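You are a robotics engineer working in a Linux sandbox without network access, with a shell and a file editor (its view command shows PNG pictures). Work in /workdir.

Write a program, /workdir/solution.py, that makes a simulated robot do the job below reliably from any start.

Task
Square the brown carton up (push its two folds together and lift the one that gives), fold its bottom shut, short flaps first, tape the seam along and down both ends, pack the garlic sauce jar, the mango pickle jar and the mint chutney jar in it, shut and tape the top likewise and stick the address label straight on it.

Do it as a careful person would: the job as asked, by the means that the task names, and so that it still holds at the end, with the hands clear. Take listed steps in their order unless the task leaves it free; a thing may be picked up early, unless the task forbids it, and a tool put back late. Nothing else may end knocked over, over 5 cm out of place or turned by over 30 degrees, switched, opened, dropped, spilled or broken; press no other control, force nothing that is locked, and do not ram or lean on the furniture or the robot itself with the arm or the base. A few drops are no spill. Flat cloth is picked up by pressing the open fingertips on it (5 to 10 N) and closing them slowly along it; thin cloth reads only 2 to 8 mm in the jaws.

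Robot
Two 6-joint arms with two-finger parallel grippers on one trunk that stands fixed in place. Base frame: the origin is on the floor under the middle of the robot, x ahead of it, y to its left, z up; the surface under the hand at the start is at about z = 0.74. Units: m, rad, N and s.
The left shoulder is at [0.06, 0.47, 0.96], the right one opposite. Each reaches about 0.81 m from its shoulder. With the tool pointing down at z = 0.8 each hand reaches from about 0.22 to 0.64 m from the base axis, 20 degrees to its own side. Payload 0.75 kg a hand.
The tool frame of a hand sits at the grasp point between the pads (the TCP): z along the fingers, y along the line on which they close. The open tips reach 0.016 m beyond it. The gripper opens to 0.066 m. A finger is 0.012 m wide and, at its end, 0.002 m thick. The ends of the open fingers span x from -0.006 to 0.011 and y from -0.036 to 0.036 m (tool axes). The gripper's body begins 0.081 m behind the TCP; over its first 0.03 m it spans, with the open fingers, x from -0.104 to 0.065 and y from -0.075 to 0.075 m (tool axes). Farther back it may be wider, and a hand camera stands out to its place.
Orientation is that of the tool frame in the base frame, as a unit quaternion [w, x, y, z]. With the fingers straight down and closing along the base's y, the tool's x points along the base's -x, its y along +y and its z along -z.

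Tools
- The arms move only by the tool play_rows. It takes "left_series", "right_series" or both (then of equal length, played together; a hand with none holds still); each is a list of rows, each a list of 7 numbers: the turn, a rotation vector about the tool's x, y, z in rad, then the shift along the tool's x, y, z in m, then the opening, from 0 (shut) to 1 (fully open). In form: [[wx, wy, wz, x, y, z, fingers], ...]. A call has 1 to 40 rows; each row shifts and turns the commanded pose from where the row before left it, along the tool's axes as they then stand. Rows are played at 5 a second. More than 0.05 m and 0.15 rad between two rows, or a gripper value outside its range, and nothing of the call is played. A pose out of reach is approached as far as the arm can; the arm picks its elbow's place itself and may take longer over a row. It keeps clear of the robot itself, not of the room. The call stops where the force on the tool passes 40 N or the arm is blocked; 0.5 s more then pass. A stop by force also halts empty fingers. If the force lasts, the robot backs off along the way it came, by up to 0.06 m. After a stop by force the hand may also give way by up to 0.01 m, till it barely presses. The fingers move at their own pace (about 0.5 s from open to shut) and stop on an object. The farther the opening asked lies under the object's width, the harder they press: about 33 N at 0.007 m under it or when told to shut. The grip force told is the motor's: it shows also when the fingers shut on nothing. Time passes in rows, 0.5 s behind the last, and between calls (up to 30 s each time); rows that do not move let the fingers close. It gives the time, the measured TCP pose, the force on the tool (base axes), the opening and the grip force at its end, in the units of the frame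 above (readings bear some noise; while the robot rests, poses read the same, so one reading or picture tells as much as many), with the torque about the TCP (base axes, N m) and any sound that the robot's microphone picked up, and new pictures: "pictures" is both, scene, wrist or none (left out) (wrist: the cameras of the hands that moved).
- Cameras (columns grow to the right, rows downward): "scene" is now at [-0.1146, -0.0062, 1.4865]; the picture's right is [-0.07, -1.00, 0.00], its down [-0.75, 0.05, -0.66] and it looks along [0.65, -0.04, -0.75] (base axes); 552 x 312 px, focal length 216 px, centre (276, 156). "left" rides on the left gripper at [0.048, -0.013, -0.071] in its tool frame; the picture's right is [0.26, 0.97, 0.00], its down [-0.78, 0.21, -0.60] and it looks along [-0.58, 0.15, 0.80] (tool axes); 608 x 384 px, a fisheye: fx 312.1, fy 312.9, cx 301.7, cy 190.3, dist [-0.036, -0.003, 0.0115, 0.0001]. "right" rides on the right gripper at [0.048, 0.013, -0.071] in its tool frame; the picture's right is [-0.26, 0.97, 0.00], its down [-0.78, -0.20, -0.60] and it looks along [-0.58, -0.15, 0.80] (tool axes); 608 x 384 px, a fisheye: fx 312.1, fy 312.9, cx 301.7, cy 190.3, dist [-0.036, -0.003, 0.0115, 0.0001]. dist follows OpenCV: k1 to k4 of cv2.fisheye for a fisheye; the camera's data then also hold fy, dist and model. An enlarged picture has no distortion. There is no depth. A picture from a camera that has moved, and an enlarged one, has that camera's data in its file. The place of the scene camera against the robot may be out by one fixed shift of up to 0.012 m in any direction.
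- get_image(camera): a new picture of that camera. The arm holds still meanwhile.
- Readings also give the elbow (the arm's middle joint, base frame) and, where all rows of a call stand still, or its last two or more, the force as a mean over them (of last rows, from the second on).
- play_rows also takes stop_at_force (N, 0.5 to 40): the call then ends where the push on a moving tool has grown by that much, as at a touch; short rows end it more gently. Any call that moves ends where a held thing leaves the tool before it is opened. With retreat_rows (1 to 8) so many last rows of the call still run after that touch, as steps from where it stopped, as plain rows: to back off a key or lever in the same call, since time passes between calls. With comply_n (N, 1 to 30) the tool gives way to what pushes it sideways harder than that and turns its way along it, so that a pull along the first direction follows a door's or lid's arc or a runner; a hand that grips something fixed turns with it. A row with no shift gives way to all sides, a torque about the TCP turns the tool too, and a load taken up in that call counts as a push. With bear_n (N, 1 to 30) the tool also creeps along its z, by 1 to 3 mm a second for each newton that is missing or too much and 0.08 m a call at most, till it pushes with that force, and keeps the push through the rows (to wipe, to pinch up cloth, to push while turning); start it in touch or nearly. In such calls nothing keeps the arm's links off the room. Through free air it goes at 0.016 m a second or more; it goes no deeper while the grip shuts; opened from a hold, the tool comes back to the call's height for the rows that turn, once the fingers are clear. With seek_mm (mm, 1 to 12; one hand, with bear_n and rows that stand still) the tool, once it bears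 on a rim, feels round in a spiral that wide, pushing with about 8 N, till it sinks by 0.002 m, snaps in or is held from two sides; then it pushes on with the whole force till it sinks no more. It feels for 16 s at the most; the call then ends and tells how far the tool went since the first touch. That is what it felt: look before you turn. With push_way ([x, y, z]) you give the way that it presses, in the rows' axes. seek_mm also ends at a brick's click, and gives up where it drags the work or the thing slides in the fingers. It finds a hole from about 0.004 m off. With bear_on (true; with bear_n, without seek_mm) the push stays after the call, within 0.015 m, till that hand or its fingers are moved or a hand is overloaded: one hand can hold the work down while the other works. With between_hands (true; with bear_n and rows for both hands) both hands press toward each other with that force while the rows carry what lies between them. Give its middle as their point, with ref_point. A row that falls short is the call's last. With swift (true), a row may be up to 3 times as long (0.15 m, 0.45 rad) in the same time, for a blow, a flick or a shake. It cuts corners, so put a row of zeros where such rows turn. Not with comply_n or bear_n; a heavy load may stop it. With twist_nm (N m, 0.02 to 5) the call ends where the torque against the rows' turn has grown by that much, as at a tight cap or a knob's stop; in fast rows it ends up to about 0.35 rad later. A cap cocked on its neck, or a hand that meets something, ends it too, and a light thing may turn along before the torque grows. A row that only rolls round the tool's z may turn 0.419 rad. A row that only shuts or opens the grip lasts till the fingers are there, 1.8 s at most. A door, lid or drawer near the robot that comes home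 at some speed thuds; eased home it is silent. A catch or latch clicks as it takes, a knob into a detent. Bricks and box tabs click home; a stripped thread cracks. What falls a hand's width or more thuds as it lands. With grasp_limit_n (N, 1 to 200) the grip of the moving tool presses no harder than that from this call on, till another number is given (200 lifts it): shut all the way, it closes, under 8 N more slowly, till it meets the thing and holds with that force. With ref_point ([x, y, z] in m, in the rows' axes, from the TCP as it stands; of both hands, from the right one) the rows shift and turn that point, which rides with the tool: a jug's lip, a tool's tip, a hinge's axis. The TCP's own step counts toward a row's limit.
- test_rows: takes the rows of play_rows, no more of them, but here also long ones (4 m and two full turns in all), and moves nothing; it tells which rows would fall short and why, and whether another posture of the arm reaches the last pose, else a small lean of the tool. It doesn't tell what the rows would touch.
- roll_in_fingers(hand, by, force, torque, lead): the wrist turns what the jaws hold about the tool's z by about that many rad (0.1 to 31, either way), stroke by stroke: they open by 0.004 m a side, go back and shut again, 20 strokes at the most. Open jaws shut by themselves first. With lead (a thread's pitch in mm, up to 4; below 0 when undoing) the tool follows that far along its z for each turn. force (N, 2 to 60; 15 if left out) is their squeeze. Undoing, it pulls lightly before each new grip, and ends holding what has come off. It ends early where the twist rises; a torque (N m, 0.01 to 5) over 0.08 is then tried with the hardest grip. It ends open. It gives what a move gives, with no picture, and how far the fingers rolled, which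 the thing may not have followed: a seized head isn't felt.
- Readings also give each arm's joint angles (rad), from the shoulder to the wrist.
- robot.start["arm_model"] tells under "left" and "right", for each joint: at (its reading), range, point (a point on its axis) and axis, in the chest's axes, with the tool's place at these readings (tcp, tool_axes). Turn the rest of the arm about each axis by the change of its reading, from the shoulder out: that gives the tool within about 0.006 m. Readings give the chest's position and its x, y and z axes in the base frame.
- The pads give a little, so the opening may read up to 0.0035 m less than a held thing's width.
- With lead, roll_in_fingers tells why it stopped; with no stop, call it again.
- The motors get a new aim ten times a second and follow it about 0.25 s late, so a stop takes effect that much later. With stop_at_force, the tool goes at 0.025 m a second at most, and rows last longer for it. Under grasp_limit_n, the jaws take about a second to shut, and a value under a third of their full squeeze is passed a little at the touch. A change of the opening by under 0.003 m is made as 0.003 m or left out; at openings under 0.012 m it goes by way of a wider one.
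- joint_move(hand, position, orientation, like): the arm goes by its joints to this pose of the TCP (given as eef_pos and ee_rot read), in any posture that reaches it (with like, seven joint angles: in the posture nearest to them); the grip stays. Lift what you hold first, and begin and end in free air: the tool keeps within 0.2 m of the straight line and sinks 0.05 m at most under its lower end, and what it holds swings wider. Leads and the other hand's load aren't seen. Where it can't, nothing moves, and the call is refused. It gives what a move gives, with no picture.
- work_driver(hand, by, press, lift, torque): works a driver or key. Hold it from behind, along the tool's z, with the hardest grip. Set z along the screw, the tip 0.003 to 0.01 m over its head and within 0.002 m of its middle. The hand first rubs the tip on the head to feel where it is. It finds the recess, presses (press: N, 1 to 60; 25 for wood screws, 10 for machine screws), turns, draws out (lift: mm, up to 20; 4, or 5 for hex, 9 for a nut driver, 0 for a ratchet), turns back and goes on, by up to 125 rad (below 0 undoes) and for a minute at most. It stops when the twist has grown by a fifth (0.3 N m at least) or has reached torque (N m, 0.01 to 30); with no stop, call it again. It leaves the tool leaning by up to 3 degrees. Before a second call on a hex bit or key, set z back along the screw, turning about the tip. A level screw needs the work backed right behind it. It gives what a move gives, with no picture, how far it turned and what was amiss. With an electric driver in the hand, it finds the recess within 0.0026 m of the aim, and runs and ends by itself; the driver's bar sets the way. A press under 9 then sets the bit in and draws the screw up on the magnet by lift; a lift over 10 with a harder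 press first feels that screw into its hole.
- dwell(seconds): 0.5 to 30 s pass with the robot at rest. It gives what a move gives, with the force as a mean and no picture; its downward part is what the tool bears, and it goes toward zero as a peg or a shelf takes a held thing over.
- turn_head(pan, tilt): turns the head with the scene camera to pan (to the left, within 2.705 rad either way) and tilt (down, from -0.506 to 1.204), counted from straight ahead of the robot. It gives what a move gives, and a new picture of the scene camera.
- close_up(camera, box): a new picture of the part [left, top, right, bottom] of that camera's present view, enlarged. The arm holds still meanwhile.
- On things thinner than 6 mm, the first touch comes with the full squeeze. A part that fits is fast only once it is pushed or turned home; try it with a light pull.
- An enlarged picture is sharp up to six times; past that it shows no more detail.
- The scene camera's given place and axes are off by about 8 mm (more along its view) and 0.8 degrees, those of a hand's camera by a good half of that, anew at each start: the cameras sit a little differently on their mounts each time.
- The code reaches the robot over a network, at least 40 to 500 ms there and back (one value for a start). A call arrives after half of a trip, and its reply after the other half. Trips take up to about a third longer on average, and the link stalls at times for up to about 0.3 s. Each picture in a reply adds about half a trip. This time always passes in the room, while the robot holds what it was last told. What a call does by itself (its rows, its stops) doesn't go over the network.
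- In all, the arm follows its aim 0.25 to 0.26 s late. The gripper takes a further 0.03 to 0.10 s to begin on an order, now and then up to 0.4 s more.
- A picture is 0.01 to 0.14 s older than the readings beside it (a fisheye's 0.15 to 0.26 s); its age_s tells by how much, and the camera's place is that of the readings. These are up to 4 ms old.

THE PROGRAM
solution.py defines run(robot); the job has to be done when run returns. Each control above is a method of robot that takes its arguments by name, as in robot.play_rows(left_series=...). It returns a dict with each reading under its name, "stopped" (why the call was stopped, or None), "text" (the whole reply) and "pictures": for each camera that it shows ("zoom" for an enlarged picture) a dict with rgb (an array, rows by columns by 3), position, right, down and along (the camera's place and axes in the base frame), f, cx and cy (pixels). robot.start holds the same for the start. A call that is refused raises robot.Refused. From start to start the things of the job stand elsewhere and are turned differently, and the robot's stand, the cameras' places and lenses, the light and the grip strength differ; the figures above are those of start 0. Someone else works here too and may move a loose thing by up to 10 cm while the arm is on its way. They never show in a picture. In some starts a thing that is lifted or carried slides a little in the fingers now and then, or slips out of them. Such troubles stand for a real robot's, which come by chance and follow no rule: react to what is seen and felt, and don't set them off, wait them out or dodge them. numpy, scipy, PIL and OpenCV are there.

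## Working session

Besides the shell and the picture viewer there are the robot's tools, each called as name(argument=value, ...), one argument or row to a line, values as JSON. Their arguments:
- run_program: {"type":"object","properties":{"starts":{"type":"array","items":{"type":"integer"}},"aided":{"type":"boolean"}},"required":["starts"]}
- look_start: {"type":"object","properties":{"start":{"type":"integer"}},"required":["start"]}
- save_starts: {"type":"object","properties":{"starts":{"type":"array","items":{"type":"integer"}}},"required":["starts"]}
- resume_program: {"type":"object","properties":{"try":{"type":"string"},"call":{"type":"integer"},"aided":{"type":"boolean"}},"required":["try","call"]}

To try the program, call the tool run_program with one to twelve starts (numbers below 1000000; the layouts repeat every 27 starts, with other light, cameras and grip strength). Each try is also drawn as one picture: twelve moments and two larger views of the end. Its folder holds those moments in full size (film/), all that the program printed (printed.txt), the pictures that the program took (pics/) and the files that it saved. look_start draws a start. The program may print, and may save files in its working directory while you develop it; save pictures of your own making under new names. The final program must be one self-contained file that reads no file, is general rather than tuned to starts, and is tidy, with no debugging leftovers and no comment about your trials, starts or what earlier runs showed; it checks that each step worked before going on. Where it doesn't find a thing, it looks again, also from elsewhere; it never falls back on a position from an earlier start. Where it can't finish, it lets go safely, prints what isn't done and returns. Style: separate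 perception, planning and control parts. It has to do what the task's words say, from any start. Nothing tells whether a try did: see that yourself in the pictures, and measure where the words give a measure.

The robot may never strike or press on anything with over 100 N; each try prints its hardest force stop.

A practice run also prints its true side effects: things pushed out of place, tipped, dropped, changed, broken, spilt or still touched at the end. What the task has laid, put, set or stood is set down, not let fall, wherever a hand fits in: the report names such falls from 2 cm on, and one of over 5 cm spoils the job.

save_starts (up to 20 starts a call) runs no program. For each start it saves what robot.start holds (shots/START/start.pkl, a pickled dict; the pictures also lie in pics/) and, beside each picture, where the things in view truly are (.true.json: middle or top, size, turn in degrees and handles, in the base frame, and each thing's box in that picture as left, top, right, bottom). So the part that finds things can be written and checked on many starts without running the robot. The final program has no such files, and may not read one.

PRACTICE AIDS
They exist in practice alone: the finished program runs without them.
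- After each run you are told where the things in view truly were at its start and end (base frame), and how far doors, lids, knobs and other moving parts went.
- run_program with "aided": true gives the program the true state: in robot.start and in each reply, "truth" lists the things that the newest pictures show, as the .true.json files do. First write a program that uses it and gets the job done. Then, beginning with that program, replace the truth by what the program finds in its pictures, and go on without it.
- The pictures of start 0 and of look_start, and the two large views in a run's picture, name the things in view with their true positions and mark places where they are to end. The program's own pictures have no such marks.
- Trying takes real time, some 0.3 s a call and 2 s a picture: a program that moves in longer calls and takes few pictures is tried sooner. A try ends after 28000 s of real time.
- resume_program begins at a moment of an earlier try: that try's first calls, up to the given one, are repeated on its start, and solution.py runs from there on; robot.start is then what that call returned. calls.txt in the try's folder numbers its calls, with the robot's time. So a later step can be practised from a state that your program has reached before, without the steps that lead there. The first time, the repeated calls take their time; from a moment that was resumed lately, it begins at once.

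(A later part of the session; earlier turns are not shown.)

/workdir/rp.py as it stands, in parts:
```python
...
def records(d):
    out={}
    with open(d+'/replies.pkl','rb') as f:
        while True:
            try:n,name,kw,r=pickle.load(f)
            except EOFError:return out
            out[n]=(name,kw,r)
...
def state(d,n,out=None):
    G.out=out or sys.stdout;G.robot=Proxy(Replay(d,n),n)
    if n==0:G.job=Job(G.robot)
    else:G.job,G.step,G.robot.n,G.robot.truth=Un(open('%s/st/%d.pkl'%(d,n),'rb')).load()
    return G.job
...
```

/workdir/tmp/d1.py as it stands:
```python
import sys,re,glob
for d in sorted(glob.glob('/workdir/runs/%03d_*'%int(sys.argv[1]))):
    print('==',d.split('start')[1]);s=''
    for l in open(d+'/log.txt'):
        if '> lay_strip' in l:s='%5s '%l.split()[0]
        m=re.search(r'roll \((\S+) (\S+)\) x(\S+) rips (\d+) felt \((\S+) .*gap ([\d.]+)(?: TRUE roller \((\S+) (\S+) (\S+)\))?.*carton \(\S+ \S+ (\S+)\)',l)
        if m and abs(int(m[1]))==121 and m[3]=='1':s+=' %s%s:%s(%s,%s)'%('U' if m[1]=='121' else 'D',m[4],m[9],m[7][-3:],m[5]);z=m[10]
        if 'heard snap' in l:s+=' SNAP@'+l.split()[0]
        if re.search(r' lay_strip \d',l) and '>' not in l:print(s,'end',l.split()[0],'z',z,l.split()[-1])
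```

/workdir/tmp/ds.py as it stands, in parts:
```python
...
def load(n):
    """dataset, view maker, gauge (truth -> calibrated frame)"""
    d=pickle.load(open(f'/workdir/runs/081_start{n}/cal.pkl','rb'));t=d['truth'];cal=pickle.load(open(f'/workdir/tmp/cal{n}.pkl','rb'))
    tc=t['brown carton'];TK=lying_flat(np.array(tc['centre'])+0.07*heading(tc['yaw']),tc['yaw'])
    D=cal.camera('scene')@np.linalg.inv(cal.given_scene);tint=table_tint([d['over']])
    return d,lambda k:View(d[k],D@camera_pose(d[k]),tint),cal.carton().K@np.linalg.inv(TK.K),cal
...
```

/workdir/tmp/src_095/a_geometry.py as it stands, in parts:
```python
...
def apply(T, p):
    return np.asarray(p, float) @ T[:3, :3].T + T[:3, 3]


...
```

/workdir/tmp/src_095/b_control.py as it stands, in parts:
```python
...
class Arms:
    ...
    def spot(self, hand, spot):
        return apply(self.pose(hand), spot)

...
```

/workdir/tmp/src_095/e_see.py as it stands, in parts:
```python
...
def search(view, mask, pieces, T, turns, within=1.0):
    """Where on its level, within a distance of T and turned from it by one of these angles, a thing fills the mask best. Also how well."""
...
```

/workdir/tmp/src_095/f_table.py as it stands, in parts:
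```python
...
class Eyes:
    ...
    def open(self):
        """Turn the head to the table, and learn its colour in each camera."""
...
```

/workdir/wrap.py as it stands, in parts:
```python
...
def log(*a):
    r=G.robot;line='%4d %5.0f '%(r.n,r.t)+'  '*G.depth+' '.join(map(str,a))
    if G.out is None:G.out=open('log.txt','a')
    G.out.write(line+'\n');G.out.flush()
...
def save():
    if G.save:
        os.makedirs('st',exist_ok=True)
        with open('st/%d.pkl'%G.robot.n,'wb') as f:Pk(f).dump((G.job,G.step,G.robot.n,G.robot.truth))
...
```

```bash
cd /workdir; python3 tmp/s1.py 095 | cut -c1-170; python3 tmp/d1.py 095 | cut -c1-150; grep -c FORCED runs/095_*/log.txt
```

```text
== 278
  194 b 51.1/51.6 lat (-11, -4) gap 22.0-23.1  U:110b T:11111111111 D:111  True
  506 b 50.6/50.8 lat (-10, 1) gap 22.0-23.1  U:111 T:11111111111 D:10b0aab  True
  578 b 51.6/51.2 lat (-7, -2) gap 22.0-23.1  U:111 T:11111111111 D:0b11  True
  645 b 50.2/50.0 lat (-5, 2) gap 22.0-22.7  U:111 T:11111111111 D:111  True
== 297
  172 b 37.2/37.4 lat (-1, 7) gap 22.1-22.4  U:111 T:11111111111 D:111  True
  444 b 37.4/37.7 lat (-2, 7) gap 22.1-22.4  U:111 T:11111111111 D:111  True
== 304
  215 b 49.6/49.9 lat (-7, -3) gap 22.1-23.2  U:110b T:11111111111 D:110aab  True
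  511 b 50.0/50.1 lat (-5, -2) gap 22.1-23.0  U:110b T:11111111111 D:110b  True
  576 b 50.1/49.8 lat (-2, 2) gap 22.1-22.7  U:111 T:11111111111 D:10b1  True
== 309
  208 b 48.3/48.5 lat (-7, -3) gap 21.8-23.4  U:0b0b0b T:11111111111 D:111  True
  513 b 49.6/49.2 lat (-5, 0) gap 22.2-23.0  U:111 T:11111111111 D:111  True
== 326
  184 b 38.3/38.8 lat (0, 7) gap 22.0-22.3  U:0b11 T:11111111111 D:111  True
  470 b 40.5/39.8 lat (-1, 6) gap 22.0-22.5  U:111 T:11111111111 D:111  True
== 329
  200 b 38.5/39.5 lat (1, 8) gap 21.9-22.5  U:111 T:11111111111 D:111  True
  484 b 37.0/37.7 lat (-1, 10) gap 21.9-22.3  U:111 T:11111111111 D:111  True
== 334
  204 b 49.9/49.1 lat (-10, -3) gap 21.9-22.0  U:111 T:11111111111 D:110b  True
  520 b 38.1/38.6 lat (3, 9) gap 21.9-22.2  U:10b1 T:11111111111 D:111  True
== 335
  191 b 48.5/49.0 lat (-7, 1) gap 22.3-23.0  U:110b T:11111111111 D:111  True
  454 b 49.6/49.0 lat (-2, 4) gap 22.1-22.8  U:111 T:11111111111 D:111  True
== 337
  183 b 38.2/38.5 lat (3, 7) gap 21.9-22.6  U:111 T:11111111111 D:111  True
  454 b 35.6/35.8 lat (4, 10) gap 21.9-23.0  U:111 T:11111111111 D:111  True
== 342
  251 b 48.0/47.9 lat (-3, 3) gap 21.8-22.2  U:111 T:11111111111 D:111  True
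  519 b 38.3/38.3 lat (-10, -4) gap 21.8-22.9  U:10b0aaab T:0aab1111111111 D:0b0b0ab  True
== 343
  191 b 49.6/49.0 lat (-7, -5) gap 21.9-23.4  U:10aab0b T:11111111111 D:111  True
  507 b 50.4/50.1 lat (-3, 2) gap 21.9-23.0  U:110b T:0aab0b111111111 D:111  True
== 346
  192 b 35.0/35.2 lat (6, 9) gap 21.9-22.3  U:111 T:11111111111 D:111  True
  473 b 37.5/37.8 lat (2, 8) gap 22.1-22.5  U:111 T:11111111111 D:111  True
== 278
  194  U1:-48(120,3) U1:-30(119,7) U0:-14(120,7) D1:-11(121,0) D1:-32(121,3) D1:-49(122,6) SNAP@239 end 241 z 862 3
  506  SNAP@518 U1:-49(120,7) SNAP@519 U1:-32(120,11) U1:-15(119,11) D1:-9(121,0) D0:-30(122,0) D0:-49(121,3) SNAP@557 SNAP@558 SNAP@559 end 561 z 792
  578  SNAP@589 U1:-50(120,5) SNAP@590 U1:-32(121,8) U1:-15(120,8) D0:-8(121,0) D1:-30(122,4) D1:-45(121,6) SNAP@622 end 624 z 792 2
  645  U1:-47(120,3) U1:-31(121,7) U1:-14(120,7) D1:-9(120,3) D1:-28(121,5) D1:-46(121,8) SNAP@687 end 689 z 792 3
== 297
  172  U1:-51(121,3) U1:-33(120,5) U1:-16(122,5) D1:-8(121,0) D1:-28(121,2) D1:-44(121,5) SNAP@212 end 214 z 862 3
  444  U1:-40(119,0) U1:-22(120,2) U1:-5(121,2) D1:-6(121,0) D1:-25(121,0) D1:-42(120,2) SNAP@490 end 492 z 792 3
== 304
  215  U1:-56(121,10) U1:-37(119,14) U0:-23(121,14) D1:-15(121,0) D1:-36(122,0) D0:-52(121,0) SNAP@265 end 267 z 862 3
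  511  SNAP@524 U1:-51(121,7) SNAP@525 U1:-35(120,12) U0:-18(121,12) D1:-13(121,0) D1:-34(121,2) D0:-50(121,2) SNAP@556 SNAP@557 end 559 z 792 2
  576  U1:-41(119,0) U1:-26(120,4) U1:-10(120,4) D1:-9(122,2) D0:-27(121,2) D1:-45(122,5) SNAP@621 end 623 z 792 3
== 309
  208  U0:-58(120,0) U0:-44(120,3) U0:-28(120,6) D1:-15(121,0) D1:-35(121,0) D1:-48(121,0) SNAP@259 end 261 z 862 3
  513  U1:-44(122,0) U1:-26(120,4) U1:-10(121,4) D1:-10(121,4) D1:-30(121,8) D1:-47(121,8) SNAP@559 end 561 z 792 3
== 326
  184  U0:-57(121,4) U1:-36(120,7) U1:-20(122,7) D1:-10(122,0) D1:-30(121,0) D1:-46(121,3) SNAP@226 end 231 z 862 3
  470  U1:-45(121,4) U1:-29(122,7) U1:-11(120,7) D1:-9(121,3) D1:-29(121,7) D1:-47(121,9) SNAP@514 end 516 z 792 3
== 329
  200  U1:-49(120,3) U1:-34(120,5) U1:-18(122,5) D1:-9(120,2) D1:-29(121,2) D1:-46(121,7) SNAP@242 end 244 z 862 3
  484  U1:-49(122,3) U1:-30(121,5) U1:-12(121,5) D1:-12(121,0) D1:-30(121,0) D1:-46(120,3) SNAP@523 end 525 z 793 3
== 334
  204  U1:-46(120,0) U1:-27(121,2) U1:-9(121,2) D1:-7(120,10) D1:-21(122,10) D0:-37(122,10) SNAP@246 end 248 z 862 3
  520  U1:-42(121,0) U0:-24(121,2) U1:-7(120,4) D1:-12(122,0) D1:-29(122,0) D1:-46(122,0) SNAP@566 end 568 z 792 3
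== 335
  191  U1:-49(121,0) U1:-30(120,3) U0:-14(121,3) D1:-13(121,2) D1:-32(121,5) D1:-48(121,7) SNAP@232 end 234 z 862 3
  454  U1:-45(120,0) U1:-26(121,4) U1:-10(122,4) D1:-8(121,4) D1:-26(121,7) D1:-43(122,7) SNAP@498 end 500 z 792 3
== 337
  183  U1:-51(121,0) U1:-33(121,5) U1:-17(122,5) D1:-6(120,0) D1:-23(121,2) D1:-41(121,2) SNAP@224 end 226 z 862 3
  454  U1:-42(122,2) U1:-24(121,5) U1:-5(120,5) D1:-8(120,3) D1:-27(121,5) D1:-44(121,5) SNAP@500 end 502 z 793 3
== 342
  251  U1:-45(120,0) U1:-27(122,2) U1:-9(122,2) D1:-7(120,0) D1:-26(121,2) D1:-41(121,2) SNAP@294 end 296 z 862 3
  519  U1:-41(120,0) U0:-22(119,2) U0:-7(121,2) D0:-3(120,2) D0:-23(121,2) D0:-41(121,6) SNAP@586 end 591 z 793 3
== 343
  191  U1:-54(121,7) U0:-39(121,7) U0:-23(122,7) D1:-14(121,0) D1:-32(122,0) D1:-48(122,0) SNAP@240 end 242 z 862 3
  507  U1:-42(119,0) U1:-25(120,4) U0:-8(120,4) D1:-11(121,2) D1:-33(121,2) D1:-48(121,2) SNAP@561 end 563 z 792 3
== 346
  192  U1:-51(122,0) U1:-30(121,3) U1:-13(122,3) D1:-7(121,0) D1:-28(121,0) D1:-44(121,2) SNAP@236 end 238 z 862 3
  473  U1:-42(122,0) U1:-22(121,2) U1:-3(119,2) D1:-8(121,2) D1:-28(122,2) D1:-42(121,4) SNAP@511 end 513 z 792 3
runs/095_start278/log.txt:1
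runs/095_start297/log.txt:0
runs/095_start304/log.txt:0
runs/095_start309/log.txt:0
runs/095_start326/log.txt:1
runs/095_start329/log.txt:0
runs/095_start334/log.txt:0
runs/095_start335/log.txt:0
runs/095_start337/log.txt:0
runs/095_start342/log.txt:0
runs/095_start343/log.txt:1
runs/095_start346/log.txt:1
```

```bash
cd /workdir; grep -h -B7 -A12 "PRINT Trouble" runs/095_start278/log.txt runs/095_start343/log.txt | cut -c1-190; echo; grep -A5 FORCED runs/095_*/log.txt | cut -c6-230 | grep "FORCED\|find_carton\|carry"
```

```text
 329   658   find_jar mango pickle jar left (330 251 749) moved 4.1 | TRUE (331 254 782) y76.0 tilt0 
 331   661   grasp left mango pickle jar gap 0.0420 miss (1 -1 -1) 
 332   662 > stand_jar left (263 -20 740) 20
 340   673   jar_stands True (263 -20 740) | TRUE (265 -15 773) y62.0 tilt0 
 342   678 > take_jar right mango pickle jar 20
 342   678   > start r:90:0.86
 345   686   find_jar mango pickle jar right (265 -20 740) moved 2.3 | TRUE (265 -15 773) y62.0 tilt0 
 354   691 PRINT Trouble in packing the jars: the mango pickle jar is not to be seen
 354   691 > recover
 354   691   > withdraw right
 361   700   find_jar mango pickle jar None (298 41 740) moved 69.4 | TRUE (298 46 773) y61.0 tilt0 
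 363   700   find_jar mint chutney jar None (348 324 749) moved 0.1 | TRUE (350 331 782) y76.0 tilt0 
 364   700   find_gun None (449 -345 769) y5.0 moved 1.9 | TRUE (445 -343 769) y4.0 tilt0 
 365   700   find_carton (411 -149 792) y-74.9 sq91 stands up[2, 2, 0, 0] lo[90, 90, 90, 90] | TRUE (408 -145 792) y-75.5 z[0. 0. 1.] sq90 bb90 bt1 rb90 
 365   700 > bring PACKING
 365   700 > take_jar right mango pickle jar 20
 365   700   > start r:180:1.00
 369   713   find_jar mango pickle jar right (300 42 740) moved 2.6 | TRUE (298 46 773) y61.0 tilt0 
 375   719   find_jar mango pickle jar right (301 42 740) moved 0.8 | TRUE (298 46 773) y61.0 tilt0 
 377   722   grasp right mango pickle jar gap 0.0409 miss (0 2 2) 
--
 332   714   find_jar mango pickle jar left (327 261 749) moved 2.2 | TRUE (325 261 782) y-98.0 tilt0 
 334   719   grasp left mango pickle jar gap 0.0406 miss (0 1 -2) 
 335   720 > stand_jar left (263 -20 740) 20
 345   735   jar_stands True (263 -20 740) | TRUE (260 -23 773) y-112.0 tilt0 
 347   741 > take_jar right mango pickle jar 20
 347   741   > start r:90:0.86
 352   752   find_jar mango pickle jar right (262 -24 740) moved 4.2 | TRUE (260 -23 773) y-112.0 tilt0 
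 361   758 PRINT Trouble in packing the jars: the mango pickle jar is not to be seen
 361   758 > recover
 361   758   > withdraw right
 366   770   find_jar garlic sauce jar None (338 337 749) moved 0.3 | TRUE (336 340 782) y-98.0 tilt0 
 369   770   find_jar mango pickle jar None (265 27 740) moved 51.5 | TRUE (264 28 773) y-112.0 tilt0 
 370   770   find_gun None (406 -358 769) y4.6 moved 3.2 | TRUE (405 -357 769) y4.0 tilt0 
 373   770   find_carton (412 -149 792) y-75.9 sq90 stands up[1, 0, 0, 0] lo[90, 90, 90, 90] | TRUE (410 -148 792) y-75.6 z[-0.  0.  1.] sq90 rb90 
 373   770 > bring PACKING
 373   770 > take_jar right mango pickle jar 20
 373   770   > start r:270:0.80
 377   782   find_jar mango pickle jar right (266 30 740) moved 2.9 | TRUE (264 28 773) y-112.0 tilt0 
 379   784   find_jar mango pickle jar right (265 31 740) moved 1.4 | TRUE (264 28 773) y-112.0 tilt0 
 381   788   grasp right mango pickle jar gap 0.0432 miss (-0 -1 -1) 

095_start278/log.txt: 252   512 FORCED slide
095_start278/log.txt- 252   512 > carry (416 -116 861) y-50.3 sq91 stands up[90, 90, 90, 90] lo[0, 0, 0, 0]
095_start278/log.txt- 260   528   find_carton (413 -118 861) y-48.9 sq91 stands up[90, 90, 90, 90] lo[0, 0, 0, 0] | TRUE (412 -114 861) y-49.6 z[ 0.   -0.01 -1.  ] sq90 bb90 fb90 ft-2 lb90 rb90 
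095_start326/log.txt: 242   462 FORCED slide
095_start326/log.txt- 242   462 > carry (410 -115 861) y-50.9 sq91 stands up[90, 90, 90, 90] lo[0, 0, 0, 0]
095_start326/log.txt- 250   477   find_carton (407 -116 861) y-49.6 sq91 stands up[90, 90, 90, 90] lo[0, 0, 0, 0] | TRUE (415 -113 861) y-50.0 z[ 0.   -0.01 -1.  ] sq90 bb90 fb90 ft-1 lb90 rb90 
095_start343/log.txt: 252   549 FORCED slide
095_start343/log.txt- 252   549 > carry (412 -113 861) y-50.4 sq91 stands up[90, 90, 90, 90] lo[0, 0, 0, 0]
095_start343/log.txt- 260   566   find_carton (409 -114 861) y-48.9 sq91 stands up[90, 90, 90, 90] lo[0, 0, 0, 0] | TRUE (408 -113 861) y-49.0 z[ 0.   -0.01 -1.  ] sq90 bb90 fb90 ft-1 lb90 rb90 
095_start346/log.txt: 249   526 FORCED slide
095_start346/log.txt- 249   526 > carry (415 -112 861) y-49.7 sq92 stands up[90, 90, 90, 90] lo[0, 0, 0, 0]
095_start346/log.txt- 257   544   find_carton (412 -115 861) y-47.9 sq91 stands up[90, 90, 90, 90] lo[0, 0, 0, 0] | TRUE (412 -115 861) y-48.4 z[ 0.01 -0.01 -1.  ] sq90 bb90 fb90 ft-1 lb90 rb90 
```

View /workdir/runs/095_start278/film.png

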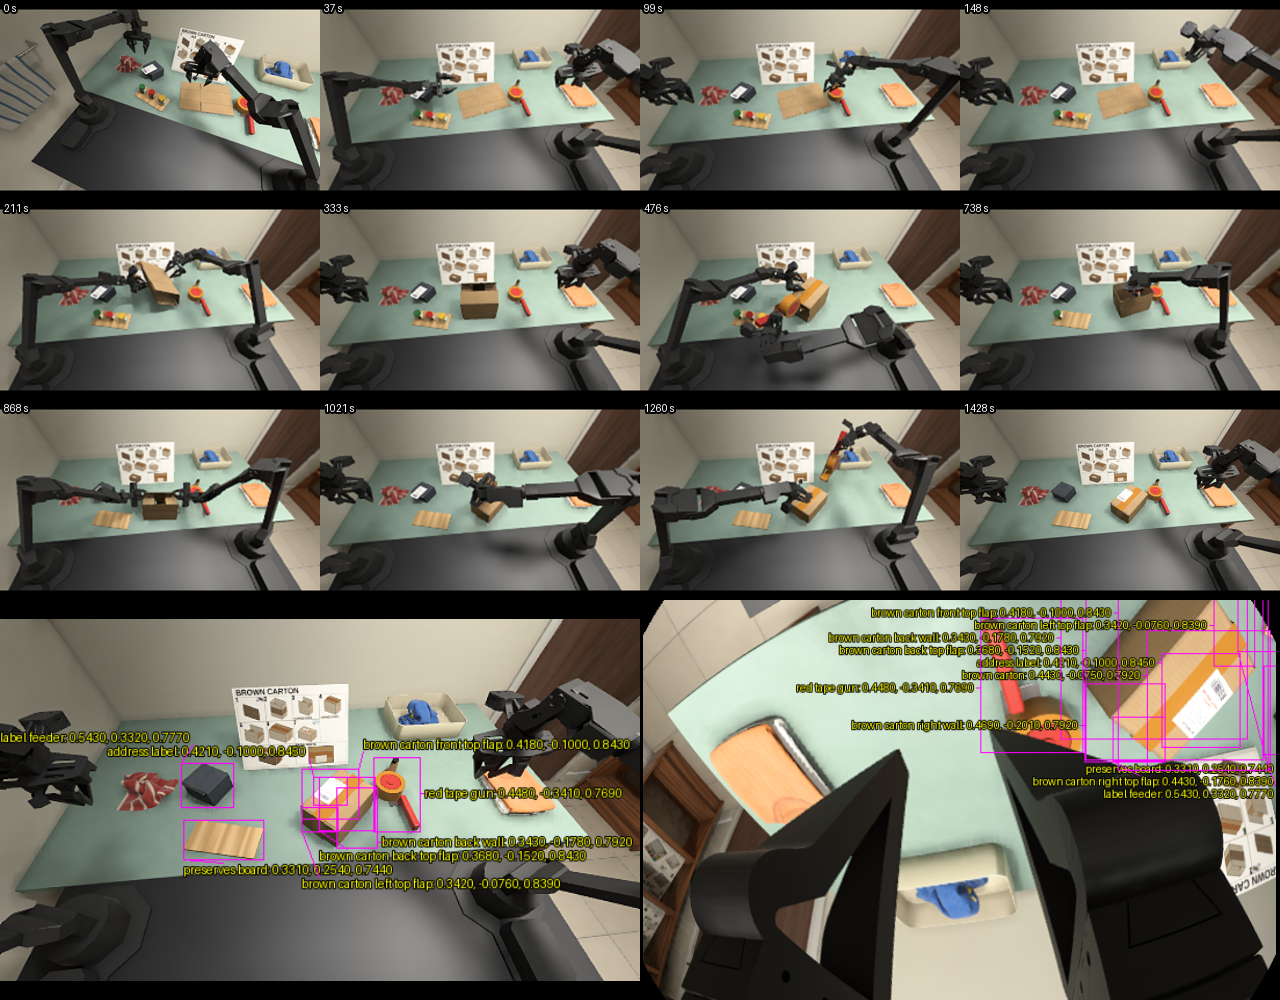

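```bash
cd /workdir; sed -n '/ 519 .*lay_strip/,/lay_strip [0-9]/p' runs/095_start342/log.txt | cut -c1-150 | sed 's/carton (.*)//' ; grep -h -B6 -A14 "PRINT Trouble" runs/095_start309/log.txt runs/095_start334/log.txt | cut -c1-150
```

```text
 519   940 > lay_strip
 519   940   > start r:None:0.64
 522   947   find_grip (-42 -22 -8) beta 38.3 roller-in-hand (149 29 107) | TRUE (-42 -15 -10) beta 38.3 roller-in-hand (150 36 106) 
 523   949   > start l:(-0.06,0,0,40,-1):0.77
 529   964   push roll (121 -44) x1 rips 1 felt (0 0 6) gap 0.0218 TRUE roller (120 4 -41) axis [ 0.01 -1.    0.  ] 
 531   966   push roll (121 -23) x1 rips 0 felt (2 0 6) gap 0.0221 TRUE roller (119 6 -22) axis [-0.01 -1.    0.  ] 
 533   969   push roll (121 -23) x1.2 rips 1 felt (2 0 6) gap 0.0223 TRUE roller (121 2 -18) axis [ 0.02 -1.   -0.01]  y-45.5 (0 
 534   970   push roll (121 -3) x1 rips 0 felt (2 0 6) gap 0.0224 TRUE roller (121 6 -7) axis [-0.01 -1.    0.  ]  n
 536   973   push roll (121 -3) x1.2 rips 0 felt (2 0 6) gap 0.0218 TRUE roller (100 7 12) axis [-0.01 -1.   -0.  ] 
 538   975   push roll (121 -3) x1.2 rips 0 felt (2 0 6) gap 0.0223 TRUE roller (119 5 -10) axis [-0.   -1.   -0.01]  y-45.5 (0 -
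 540   978   push roll (121 -3) x1.2 rips 0 felt (2 0 6) gap 0.0218 TRUE roller (100 22 13) axis [-0.02 -1.   -0.01]  y-45.5 (11 
 542   981   push roll (121 -3) x1.2 rips 1 felt (2 0 6) gap 0.0218 TRUE roller (100 1 13) axis [-0.03 -1.   -0.01]  y-45.6 (-11 
 544   986   push roll (99 14) x1 rips 0 felt (0 0 -5) gap 0.0218 TRUE roller (94 -4 12) axis [ 0.03 -1.   -0.02]  n
 546   989   push roll (99 14) x1.2 rips 0 felt (0 0 -5) gap 0.0218 TRUE roller (88 -8 12) axis [ 0.04 -1.    0.  ] 
 548   992   push roll (99 14) x1.2 rips 0 felt (0 0 -5) gap 0.0218 TRUE roller (85 -7 12) axis [-0.   -1.    0.01]  y-45.6 (0 10
 550   995   push roll (99 14) x1.2 rips 1 felt (0 0 -5) gap 0.0218 TRUE roller (100 -5 12) axis [-0.05 -1.    0.  ]  y-45.6 (0 -
 551   997   push roll (80 14) x1 rips 1 felt (0 0 -5) gap 0.0218 TRUE roller (75 -7 13) axis [-0.03 -1.   -0.  ]  n
 552   998   push roll (60 14) x1 rips 1 felt (0 0 -5) gap 0.0218 TRUE roller (55 -10 13) axis [ 0.01 -1.    0.02]  
 553  1000   push roll (41 14) x1 rips 1 felt (0 0 -5) gap 0.0218 TRUE roller (41 -10 13) axis [-0.01 -1.    0.02]  
 556  1011   push roll (21 14) x1 rips 1 felt (0 0 -5) gap 0.0218 TRUE roller (20 -7 13) axis [-0.03 -1.    0.  ]  n
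 558  1013   push roll (2 14) x1 rips 1 felt (-2 0 -5) gap 0.0218 TRUE roller (-3 -10 13) axis [ 0.01 -1.    0.02]  
 559  1015   push roll (-18 14) x1 rips 1 felt (-2 0 -5) gap 0.0218 TRUE roller (-21 -10 14) axis [-0.   -1.    0.02]  y-45.6 (0 
 560  1016   push roll (-38 14) x1 rips 1 felt (-2 0 -5) gap 0.0218 TRUE roller (-42 -10 14) axis [-0.03 -1.   -0.  ]  y-45.6 (0 
 561  1018   push roll (-57 14) x1 rips 1 felt (-2 0 -5) gap 0.0218 TRUE roller (-60 -8 13) axis [-0.01 -1.   -0.  ]  y-45.6 (0 0
 562  1019   push roll (-76 14) x1 rips 1 felt (-2 0 -5) gap 0.0218 TRUE roller (-80 -10 13) axis [-0.02 -1.   -0.  ]  y-45.6 (0 
 563  1020   push roll (-96 14) x1 rips 1 felt (-2 0 -5) gap 0.0218 TRUE roller (-98 -8 13) axis [-0.01 -1.    0.  ]  y-45.6 (0 0
 563  1020   > start l:(0.0,0.05,-50,60,1):0.54
 572  1039   push roll (-121 -3) x1 rips 0 felt (2 0 -5) gap 0.0218 TRUE roller (-120 -14 -3) axis [-0.   -1.    0.02]  y-45.6 (0
 574  1041   push roll (-121 -3) x1.2 rips 1 felt (2 0 -5) gap 0.0223 TRUE roller (-121 -12 -13) axis [-0.01 -1.    0.02]  y-45.6
 576  1044   push roll (-121 -18) x1 rips 0 felt (2 0 -5) gap 0.0223 TRUE roller (-121 -15 -23) axis [-0.02 -1.    0.02]  y-45.6 
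 579  1047   push roll (-121 -18) x1.2 rips 1 felt (6 0 -5) gap 0.0224 TRUE roller (-121 -13 -27) axis [-0.   -1.    0.02]  y-45.
 581  1050   push roll (-121 -32) x1 rips 0 felt (6 0 -5) gap 0.0226 TRUE roller (-121 -13 -41) axis [-0.01 -1.    0.02]  y-45.6 
 583  1052   push roll (-121 -32) x1.2 rips 0 felt (6 0 -5) gap 0.0228 TRUE roller (-121 -13 -44) axis [-0.01 -1.    0.02]  y-45.
 585  1054   push roll (-121 -32) x1.2 rips 1 felt (6 0 -5) gap 0.0229 TRUE roller (-121 -13 -49) axis [-0.02 -1.    0.02]  y-45.
 586  1057   heard snap
 590  1064   _pass_straight_wrist hop 
 591  1068 lay_strip 3 
 295   567   find_jar garlic sauce jar right (355 77 749) moved 2.3 | TRUE (355 78 782) y95.0 tilt0 
 301   573   find_jar garlic sauce jar right (355 77 749) moved 0.5 | TRUE (355 78 782) y95.0 tilt0 
 303   576   grasp right garlic sauce jar gap 0.0390 miss (1 1 2) 
 304   578 > start r:(16,array([0.3744,-0.1891,0.7437]),0.012:2.20
 305   580   STOPPED stopped in row 5 (right hand): the held thing left the tool; the commanded pose is now the measured one
 305   580   heard thud
 306   581 PRINT Trouble in packing the jars: the garlic sauce jar has slipped out of the right hand
 306   581 > recover
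 306   581   > withdraw right
 314   587   find_jar garlic sauce jar None (401 14 740) moved 79.1 | TRUE (403 16 773) y91.0 tilt0 
 315   587   find_jar mango pickle jar None (346 155 749) moved 0.3 | TRUE (348 158 782) y95.0 tilt0 
 316   587   find_jar mint chutney jar None (339 235 749) moved 0.1 | TRUE (341 238 782) y95.0 tilt0 
 317   587   find_gun None (443 -528 769) y11.4 moved 3.5 | TRUE (444 -528 769) y11.0 tilt0 
 318   587   find_carton (407 -180 792) y-75.2 sq90 stands up[1, 0, 0, 0] lo[90, 90, 90, 90] | TRUE (408 -179 792) y-75.3 z[-0.    0.01  1.  ] sq90 bb
 318   587 > bring PACKING
 318   587 > take_jar right garlic sauce jar 16
 318   587   > start r:165:0.41
 322   598   find_jar garlic sauce jar right (402 13 740) moved 1.0 | TRUE (403 16 773) y91.0 tilt0 
 324   599   find_jar garlic sauce jar right (400 15 740) moved 2.6 | TRUE (403 16 773) y91.0 tilt0 
 326   602   grasp right garlic sauce jar gap 0.0402 miss (-0 0 -1) 
 327   604 > start r:(16,array([0.3745,-0.189,0.7437]),0.012,:2.20
--
 286   552 > stand_jar left (259 0 740) 20
 296   565   jar_stands True (259 0 740) | TRUE (265 -1 773) y-137.0 tilt0 
 298   571 > take_jar right mint chutney jar 16
 298   571   > start r:30:0.94
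 302   580   find_jar mint chutney jar right (261 -2 740) moved 2.6 | TRUE (265 -1 773) y-137.0 tilt0 
 305   582   find_jar mint chutney jar right (259 -2 740) moved 1.7 | TRUE (265 -1 773) y-137.0 tilt0 
 308   586 PRINT Trouble in packing the jars: the right hand has missed the mint chutney jar
 308   586 > recover
 308   586   > withdraw right
 313   597   find_jar garlic sauce jar None (332 383 749) moved 0.2 | TRUE (337 386 782) y-93.0 tilt0 
 315   597   find_jar mango pickle jar None (329 304 749) moved 0.3 | TRUE (334 306 782) y-93.0 tilt0 
 316   597   find_jar mint chutney jar None (262 -2 740) moved 3.0 | TRUE (265 -1 773) y-137.0 tilt0 
 317   597   find_gun None (414 -428 769) y-5.8 moved 1.3 | TRUE (415 -430 769) y-6.0 tilt0 
 318   597   find_carton (407 -176 792) y-74.8 sq90 stands up[1, 1, 0, 0] lo[90, 90, 90, 90] | TRUE (409 -176 792) y-74.9 z[-0.    0.01  1.  ] sq90 bt
 318   597 > bring PACKING
 318   597 > take_jar right mint chutney jar 16
 318   597   > start r:30:0.89
 323   610   find_jar mint chutney jar right (260 -3 740) moved 2.0 | TRUE (265 -1 773) y-137.0 tilt0 
 328   616   settle right FAILED miss (-0 -4 -7) 
 332   616   find_jar mint chutney jar right (268 -64 740) moved 61.3 | TRUE (270 -63 773) y-134.0 tilt0 
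 333   618   > start r:195:0.54
```

```bash
cd /workdir; cat > tmp/d3.py <<'E'
import sys;sys.path.insert(0,'/workdir')
from rp import *
import io
rows=[]
for run in (94,95):
  for d in sorted(glob.glob('/workdir/runs/%03d_*'%run)):
    R=records(d)
    sts=sorted(int(f[:-4]) for f in os.listdir(d+'/st'))
    for l in open(d+'/log.txt'):
        n=int(l.split()[0]) if l.split() and l.split()[0].isdigit() else 0
        m=re.search(r'find_grip \((\S+) (\S+) (\S+)\) beta ([\d.]+) roller-in-hand \((\S+) (\S+) (\S+)\)',l)
        def bel(n):
            k=max(k for k in R if k<=n and not isinstance(R[k][2],str) and 'left_eef_pos' in R[k][2]);job.arms.reading=R[k][2]
            return apply(np.linalg.inv(lid.T),job.arms.spot('right',rih))
        if m:
            job=state(d,max(s for s in sts if s<=n),io.StringIO());lid=Lid(job.table.carton);beta=float(m[4])
            rih=np.array([float(m[i]) for i in (5,6,7)])*1e-3;i=0
        m=re.search(r'roll \((\S+) (\S+)\) x(\S+) rips (\d+) felt \((\S+) \S+ (\S+)\) gap ([\d.]+) TRUE roller \((\S+) (\S+) (\S+)\).* y(\S+)',l)
        if m and m[3]=='1':
            p=bel(n)*1e3;q=np.array([float(m[i]) for i in (8,9,10)]);key=(int(m[1]),int(m[2]))
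            rows.append((run,lid.T[2,3]>.88,i,beta,*key,*p,*q,int(m[4]),float(m[7])));i+=1
A=np.array(rows,float);np.save('/workdir/tmp/d3.npy',A)
E
python3 tmp/d3.py; cat > tmp/d4.py <<'E'
import numpy as np
np.set_printoptions(precision=2,suppress=True,linewidth=170)
A=np.load('/workdir/tmp/d3.npy')
for i in (0,1,2):
    B=A[(A[:,2]==i)&(A[:,4]==121)&(A[:,9]>115)]
    dep=120.7-B[:,6]
    print('key',i)
    for run in (94,95):
        for bot in (1,0):
            m=(B[:,0]==run)&(B[:,1]==bot)
            print('  ',run,bot,m.sum(),'depth %.1f+-%.1f'%(dep[m].mean(),dep[m].std()),'bel-key %.1f+-%.1f'%((B[m,8]-B[m,5]).mean(),(B[m,8]-B[m,5]).std()),'true-bel %.1f+-%.1f'%((B[m,11]-B[m,8]).mean(),(B[m,11]-B[m,8]).std()),'lat %.1f+-%.1f'%(B[m,10].mean(),B[m,10].std()))
    for name,y in(('true-bel',B[:,11]-B[:,8]),('bel-key',B[:,8]-B[:,5]),('true-key',B[:,11]-B[:,5])):
        M=np.c_[np.ones(len(B)),dep,B[:,1],B[:,3]>45,B[:,0]==95];c=np.linalg.lstsq(M,y,rcond=None)[0];print('  ',name,'[1,depth,bottom,weak,95]',c,'res %.1f'%(y-M@c).std())
for name,sel in(('top',A[:,5]==14),('down',A[:,4]==-121)):
  for run in (94,95):
    for weak in (0,1):
        m=sel&(A[:,0]==run)&((A[:,3]>45)==weak);print(name,run,weak,'lat %.1f+-%.1f'%(A[m,10].mean(),A[m,10].std()),'rip %.2f'%A[m,12].mean())
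E
python3 tmp/d4.py
```

```text
key 0
   94 1 31 depth 1.8+-2.0 bel-key 1.5+-1.9 true-bel -4.5+-3.0 lat -4.7+-3.3
   94 0 24 depth 1.7+-2.3 bel-key 2.4+-1.4 true-bel -0.9+-2.2 lat -3.6+-2.5
   95 1 12 depth 3.4+-2.8 bel-key 0.9+-2.0 true-bel -8.1+-3.3 lat 0.4+-4.3
   95 0 15 depth 3.3+-2.5 bel-key 1.1+-2.3 true-bel -1.8+-2.2 lat 2.3+-3.2
   true-bel [1,depth,bottom,weak,95] [ 0.87 -0.74 -4.39 -0.   -1.11] res 2.2
   bel-key [1,depth,bottom,weak,95] [ 2.63  0.04 -0.72 -0.79 -0.96] res 1.8
   true-key [1,depth,bottom,weak,95] [ 3.51 -0.7  -5.11 -0.79 -2.07] res 2.5
key 1
   94 1 31 depth 4.1+-2.3 bel-key 0.1+-1.9 true-bel -6.8+-3.1 lat -4.5+-3.7
   94 0 24 depth 4.2+-2.9 bel-key 1.1+-1.7 true-bel -3.1+-2.5 lat -4.4+-2.9
   95 1 12 depth 6.2+-3.6 bel-key 0.3+-2.2 true-bel -10.6+-4.3 lat 0.2+-4.8
   95 0 15 depth 6.2+-3.2 bel-key 0.3+-2.2 true-bel -4.3+-2.8 lat 2.0+-3.5
   true-bel [1,depth,bottom,weak,95] [ 0.82 -0.8  -4.61 -0.22 -0.83] res 2.1
   bel-key [1,depth,bottom,weak,95] [ 0.93 -0.01 -0.6  -0.01 -0.3 ] res 2.0
   true-key [1,depth,bottom,weak,95] [ 1.75 -0.81 -5.21 -0.23 -1.13] res 2.4
key 2
   94 1 31 depth 5.7+-2.9 bel-key -1.0+-1.7 true-bel -7.9+-3.5 lat -4.9+-3.4
   94 0 24 depth 6.1+-3.3 bel-key -0.5+-1.5 true-bel -5.0+-3.6 lat -4.6+-2.9
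   95 1 12 depth 8.1+-4.3 bel-key -1.4+-2.2 true-bel -12.6+-5.2 lat -0.1+-4.4
   95 0 15 depth 8.1+-3.4 bel-key -1.1+-2.2 true-bel -5.9+-3.1 lat 1.8+-4.1
   true-bel [1,depth,bottom,weak,95] [ 1.03 -0.79 -4.45 -1.02 -0.94] res 2.6
   bel-key [1,depth,bottom,weak,95] [-0.59  0.02 -0.42 -0.15 -0.51] res 1.9
   true-key [1,depth,bottom,weak,95] [ 0.44 -0.77 -4.87 -1.17 -1.46] res 2.9
top 94 0 lat -2.8+-4.8 rip 0.96
top 94 1 lat -9.4+-3.6 rip 0.90
top 95 0 lat 2.9+-4.4 rip 0.99
top 95 1 lat -3.9+-3.2 rip 0.99
down 94 0 lat -4.2+-5.5 rip 0.85
down 94 1 lat -6.7+-3.9 rip 0.80
down 95 0 lat -0.7+-4.7 rip 0.92
down 95 1 lat -5.2+-2.9 rip 0.84
```

```bash
cd /workdir; cat src/b_control.py
```

```text
from a_geometry import *

# ======================================================================
# Control
# ======================================================================

ROW_SHIFT, ROW_TURN, ROWS_PER_CALL = 0.049, 0.147, 40


def read_pose(reading, hand):
    w, x, y, z = reading[hand + "_ee_rot"]
    return pose(reading[hand + "_eef_pos"], Rotation.from_quat([x, y, z, w]).as_matrix())


class Arm:
    """What one arm has been told, where it is meant to be, its joints' zero errors and the state of their friction."""

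    def __init__(self, hand):
        self.hand = hand
        self.command = None
        self.aim = None
        self.way = np.zeros(6)
        self.trim = np.zeros(6)
        self.zero = np.zeros(6)
        self.opening = 1.0
        self.hold(None)

    def hold(self, name, load=None, burden=None):
        """Note what the hand holds, the balls that fill it, and its weight with the spot where that acts."""
        self.holds, self.load, self.burden = name, load, burden

    def command_for(self, q):
        """The pose to command so that the joints come to rest at q."""
        self.way = np.clip(self.way + (q - self.aim) / 0.002, -1, 1)
        self.aim = q
        sag, band = joint_lag(self.hand, q)
        if self.burden:
            weight, spot = self.burden
            sag -= weight * jacobian(self.hand, q, spot)[2] / JOINT_STIFFNESS
        wanted = q - self.zero - sag + self.way * band - self.trim
        return forward(self.hand, np.clip(wanted, JOINT_LOW + 0.005, JOINT_HIGH - 0.005))


class Arms:
    """Moves both arms along joint paths and makes up for their sag and friction."""

    def __init__(self, robot):
        self.robot = robot
        self.reading = robot.start
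        self.arm = {h: Arm(h) for h in HANDS}
        self.heard = []
        for h in HANDS:
            self.arm[h].opening = min(1.0, self.gap(h) / JAW)
            self.anchor(h)

    # ---- readings

    def take(self, reply):
        if "left_eef_pos" in reply:
            self.reading = reply
        for sounds in re.findall(r"heard: (.*)", reply["text"]):
            self.heard += sounds.split(", ")
        return reply

    def read_joints(self, hand):
        return np.array(self.reading[hand + "_joint angles"])[[0, 1, 3, 4, 5, 6]]

    def joints(self, hand):
        return self.read_joints(hand) + self.arm[hand].zero

    def pose(self, hand):
        return forward(hand, self.joints(hand))

    def set_zero(self, hand, zero):
        arm = self.arm[hand]
        arm.aim, arm.zero = arm.aim + zero - arm.zero, zero

    def spot(self, hand, spot):
        return apply(self.pose(hand), spot)

    def aim(self, hand):
        return forward(hand, self.arm[hand].aim)

    def miss(self, hand):
        """From where the tool is meant to be to where it is."""
        return self.pose(hand)[:3, 3] - self.aim(hand)[:3, 3]

    def held(self):
        return [arm.holds for arm in self.arm.values()]

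    def gap(self, hand):
        return self.reading[hand + "_finger_gap"]

    # ---- motion

    def send(self, hand, T, q):
        """Send an arm by its joints to a pose and the joint angles that go with it, both as they are read."""
        x, y, z, w = Rotation.from_matrix(T[:3, :3]).as_quat()
        self.take(self.robot.joint_move(hand=hand, position=T[:3, 3].tolist(), orientation=[w, x, y, z], like=np.insert(q, 2, 0.0).tolist()))
        self.arm[hand].command = T

    def anchor(self, hand):
        """Make the arm's commanded pose known again by sending it to where it is."""
        arm = self.arm[hand]
        arm.command = read_pose(self.reading, hand)
        with contextlib.suppress(self.robot.Refused):
            self.send(hand, arm.command, self.read_joints(hand))
        arm.aim, arm.way = self.joints(hand), np.zeros(6)

    def play(self, paths, **options):
        """Play lists of (joint angles, opening), one for each moving hand."""
        rows, steps_of_rows = {h: [] for h in paths}, []
        for i in range(max(map(len, paths.values()))):
            steps = {h: path[min(i, len(path) - 1)] for h, path in paths.items()}
            goals = {h: self.arm[h].command_for(q) for h, (q, _) in steps.items()}
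            spans = [apart(self.arm[h].command, T) for h, T in goals.items()]
            parts = int(max(max(d / ROW_SHIFT, a / ROW_TURN) for d, a in spans)) + 1
            steps_of_rows += [i] * parts
            for h, goal in goals.items():
                arm = self.arm[h]
                arm.opening = float(np.clip(steps[h][1], 0, 1))
                for k in range(parts):
                    T = blend(arm.command, goal, 1 / (parts - k))
                    D = np.linalg.inv(arm.command) @ T
                    rows[h].append([*rot_log(D[:3, :3]).tolist(), *D[:3, 3].tolist(), arm.opening])
                    arm.command = T
        for i in range(0, len(steps_of_rows), ROWS_PER_CALL):
            series = {h + "_series": r[i:i + ROWS_PER_CALL] for h, r in rows.items()}
            reply = self.take(self.robot.play_rows(**series, **options))
            short = re.search(r"(\w+) hand out of reach.*?row (\d+)", reply["text"])
            if reply["stopped"] or short:
                for h in paths:
                    self.anchor(h)
                row = self._judge_stop(reply["stopped"], paths) if reply["stopped"] else int(short[2])
                step = steps_of_rows[min(i + row, len(steps_of_rows) - 1)]
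                rest = {h: path[min(step, len(path) - 1):] for h, path in paths.items()}
                if not reply["stopped"]:
                    rest[short[1]] = self._pass_straight_wrist(short[1], rest[short[1]])
                return self.play(rest, **options)

    def _pass_straight_wrist(self, hand, path):
        """Rows can stick where the wrist is straight. Go on by the joints till it is bent again, and give the rest of the path."""
        arm, bent = self.arm[hand], [i for i, (q, _) in enumerate(path) if abs(q[4]) > 0.15]
        if abs(arm.aim[4]) > 0.2 or not bent:
            raise Halted("a pose was out of reach")
        q = path[bent[0]][0]
        self.send(hand, arm.command_for(q), q - arm.zero)
        return path[bent[0]:]

    def _judge_stop(self, reason, hands):
        """The row to go on from, if it is only that something has left fingers which were not meant to hold it."""
        row = re.search(r"row (\d+)", reason)
        if not row or "left the tool" not in reason:
            raise Halted(reason.split(";")[0])
        for h in hands:
            if self.arm[h].holds and OTHER[h] + " hand" not in reason:
                lost = self.arm[h].holds
                self.arm[h].hold(None)
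                raise Slipped(f"the {lost} has slipped out of the {h} hand")
        return int(row[1])

    def solve(self, hand, poses):
        """The joint path through these poses from the arm's present aim."""
        q, path = self.arm[hand].aim, []
        for T in poses:
            q = inverse(hand, drawn_in(hand, T), q)
            if not within_limits(q, 0.0):
                raise Trouble(f"the {hand} hand cannot reach {T[:3, 3].round(3)}")
            path.append(q)
        return path

    def bearing(self, hand, poses, forces, spot=(0, 0, TIP)):
        """The poses to lead the soft arm through so that a spot of the tool, stopped at the poses given, presses with these forces."""
        forces = np.broadcast_to(forces, (len(poses), 3))
        return [forward(hand, q + force @ jacobian(hand, q, spot)[:3] / JOINT_STIFFNESS) for q, force in zip(self.solve(hand, poses), forces)]

    def follow(self, left=None, right=None, grips=None, **options):
        """Lead the hands through lists of poses, a row for each; grips holds an opening or a list of them."""
        paths = {}
        for h, poses in zip(HANDS, (left, right)):
            grip = (grips or {}).get(h)
            if poses is None and grip is None:
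                continue
            qs = self.solve(h, poses) if poses is not None else [self.arm[h].aim]
            grip = self.arm[h].opening if grip is None else grip
            paths[h] = list(zip(qs, np.broadcast_to(grip, len(qs))))
        self.play(paths, **options)

    def move(self, left=None, right=None, speed=0.2, grips=None, **options):
        """Move the hands along straight lines, so that they arrive together."""
        goals = {h: [T] for h, T in zip(HANDS, (left, right)) if T is not None}
        self.trace(**goals, speed=speed, grips=grips, **options)

    def trace(self, left=None, right=None, speed=0.2, grips=None, **options):
        """Lead the hands through lists of poses of equal length, on straight lines between them; grips may hold such lists too."""
        ways = {h: [self.aim(h)] + list(poses) for h, poses in zip(HANDS, (left, right)) if poses is not None}
        lines, marks = {h: [] for h in ways}, [0]
        for i in range(len(next(iter(ways.values()))) - 1):
            spans = [apart(w[i], w[i + 1]) for w in ways.values()]
            n = int(max(max(d * 5 / speed, a / 0.13) for d, a in spans)) + 1
            for h, w in ways.items():
                lines[h] += [blend(w[i], w[i + 1], (k + 1) / n) for k in range(n)]
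            marks.append(marks[-1] + n)
        grips = {h: g if np.isscalar(g) else np.interp(np.arange(marks[-1]) + 1, marks, [self.arm[h].opening, *g])
                 for h, g in (grips or {}).items()}
        self.follow(**lines, grips=grips, **options)

    def swing(self, left=None, right=None, grips=None):
        """Move the arms by their joints, through lists of joint angles."""
        paths = {}
        for h, stops in zip(HANDS, (left, right)):
            if stops is None:
                continue
            q, path = self.arm[h].aim, []
            self.arm[h].trim = np.zeros(6)
            for goal in stops:
                samples = [forward(h, q + (goal - q) * t) for t in np.linspace(0, 1, 11)]
                pace = max(max(d / 0.04, a / 0.13) for d, a in map(apart, samples, samples[1:])) * 10
                n = int(max(pace, np.abs(goal - q).max() / 0.2)) + 1
                path += [q + (goal - q) * (i + 1) / n for i in range(n)]
                q = goal
            paths[h] = [(q, (grips or {}).get(h, self.arm[h].opening)) for q in path]
        self.play(paths)

    def grip(self, left=None, right=None, **options):
        wanted = {h: g for h, g in zip(HANDS, (left, right)) if g is not None}
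        self.play({h: [(self.arm[h].aim, g)] for h, g in wanted.items()}, **options)

    def settle(self, hand, back=0.01 * Z, within=0.0015, along=None, tries=4):
        """Bring a hand in free air to its aim: learn what it misses by, draw back and come again."""
        arm, goal = self.arm[hand], self.aim(hand)
        for _ in range(tries):
            miss = self.miss(hand)
            if (np.linalg.norm(miss) if along is None else abs(miss @ along)) < within:
                return True
            arm.trim += 0.7 * (self.joints(hand) - arm.aim)
            self.follow(**{hand: [shifted(goal, back * k) for k in (1, 0.4, 0)]})
        return False

    def grasp(self, hand, name, least, most, load=None, burden=None):
        """Shut the fingers on a thing whose width lies between these bounds."""
        opening = self.arm[hand].opening
        self.grip(**{hand: 0.0})
        if not least <= self.gap(hand) <= most:
            self.grip(**{hand: opening})
            raise Trouble(f"the {hand} hand has missed the {name}")
        self.arm[hand].hold(name, load, burden)

    def release(self, hand, opening):
        self.arm[hand].hold(None)
        self.grip(**{hand: opening})

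    def dwell(self, seconds):
        self.take(self.robot.dwell(seconds=seconds))

    def rest(self, *hands):
        """Let hands stay where they are, held by their joints' friction and pressing on nothing."""
        for h in hands:
            self.arm[h].aim, self.arm[h].way = self.joints(h), np.zeros(6)
        self.play({h: [(self.arm[h].aim, self.arm[h].opening)] for h in hands})
```

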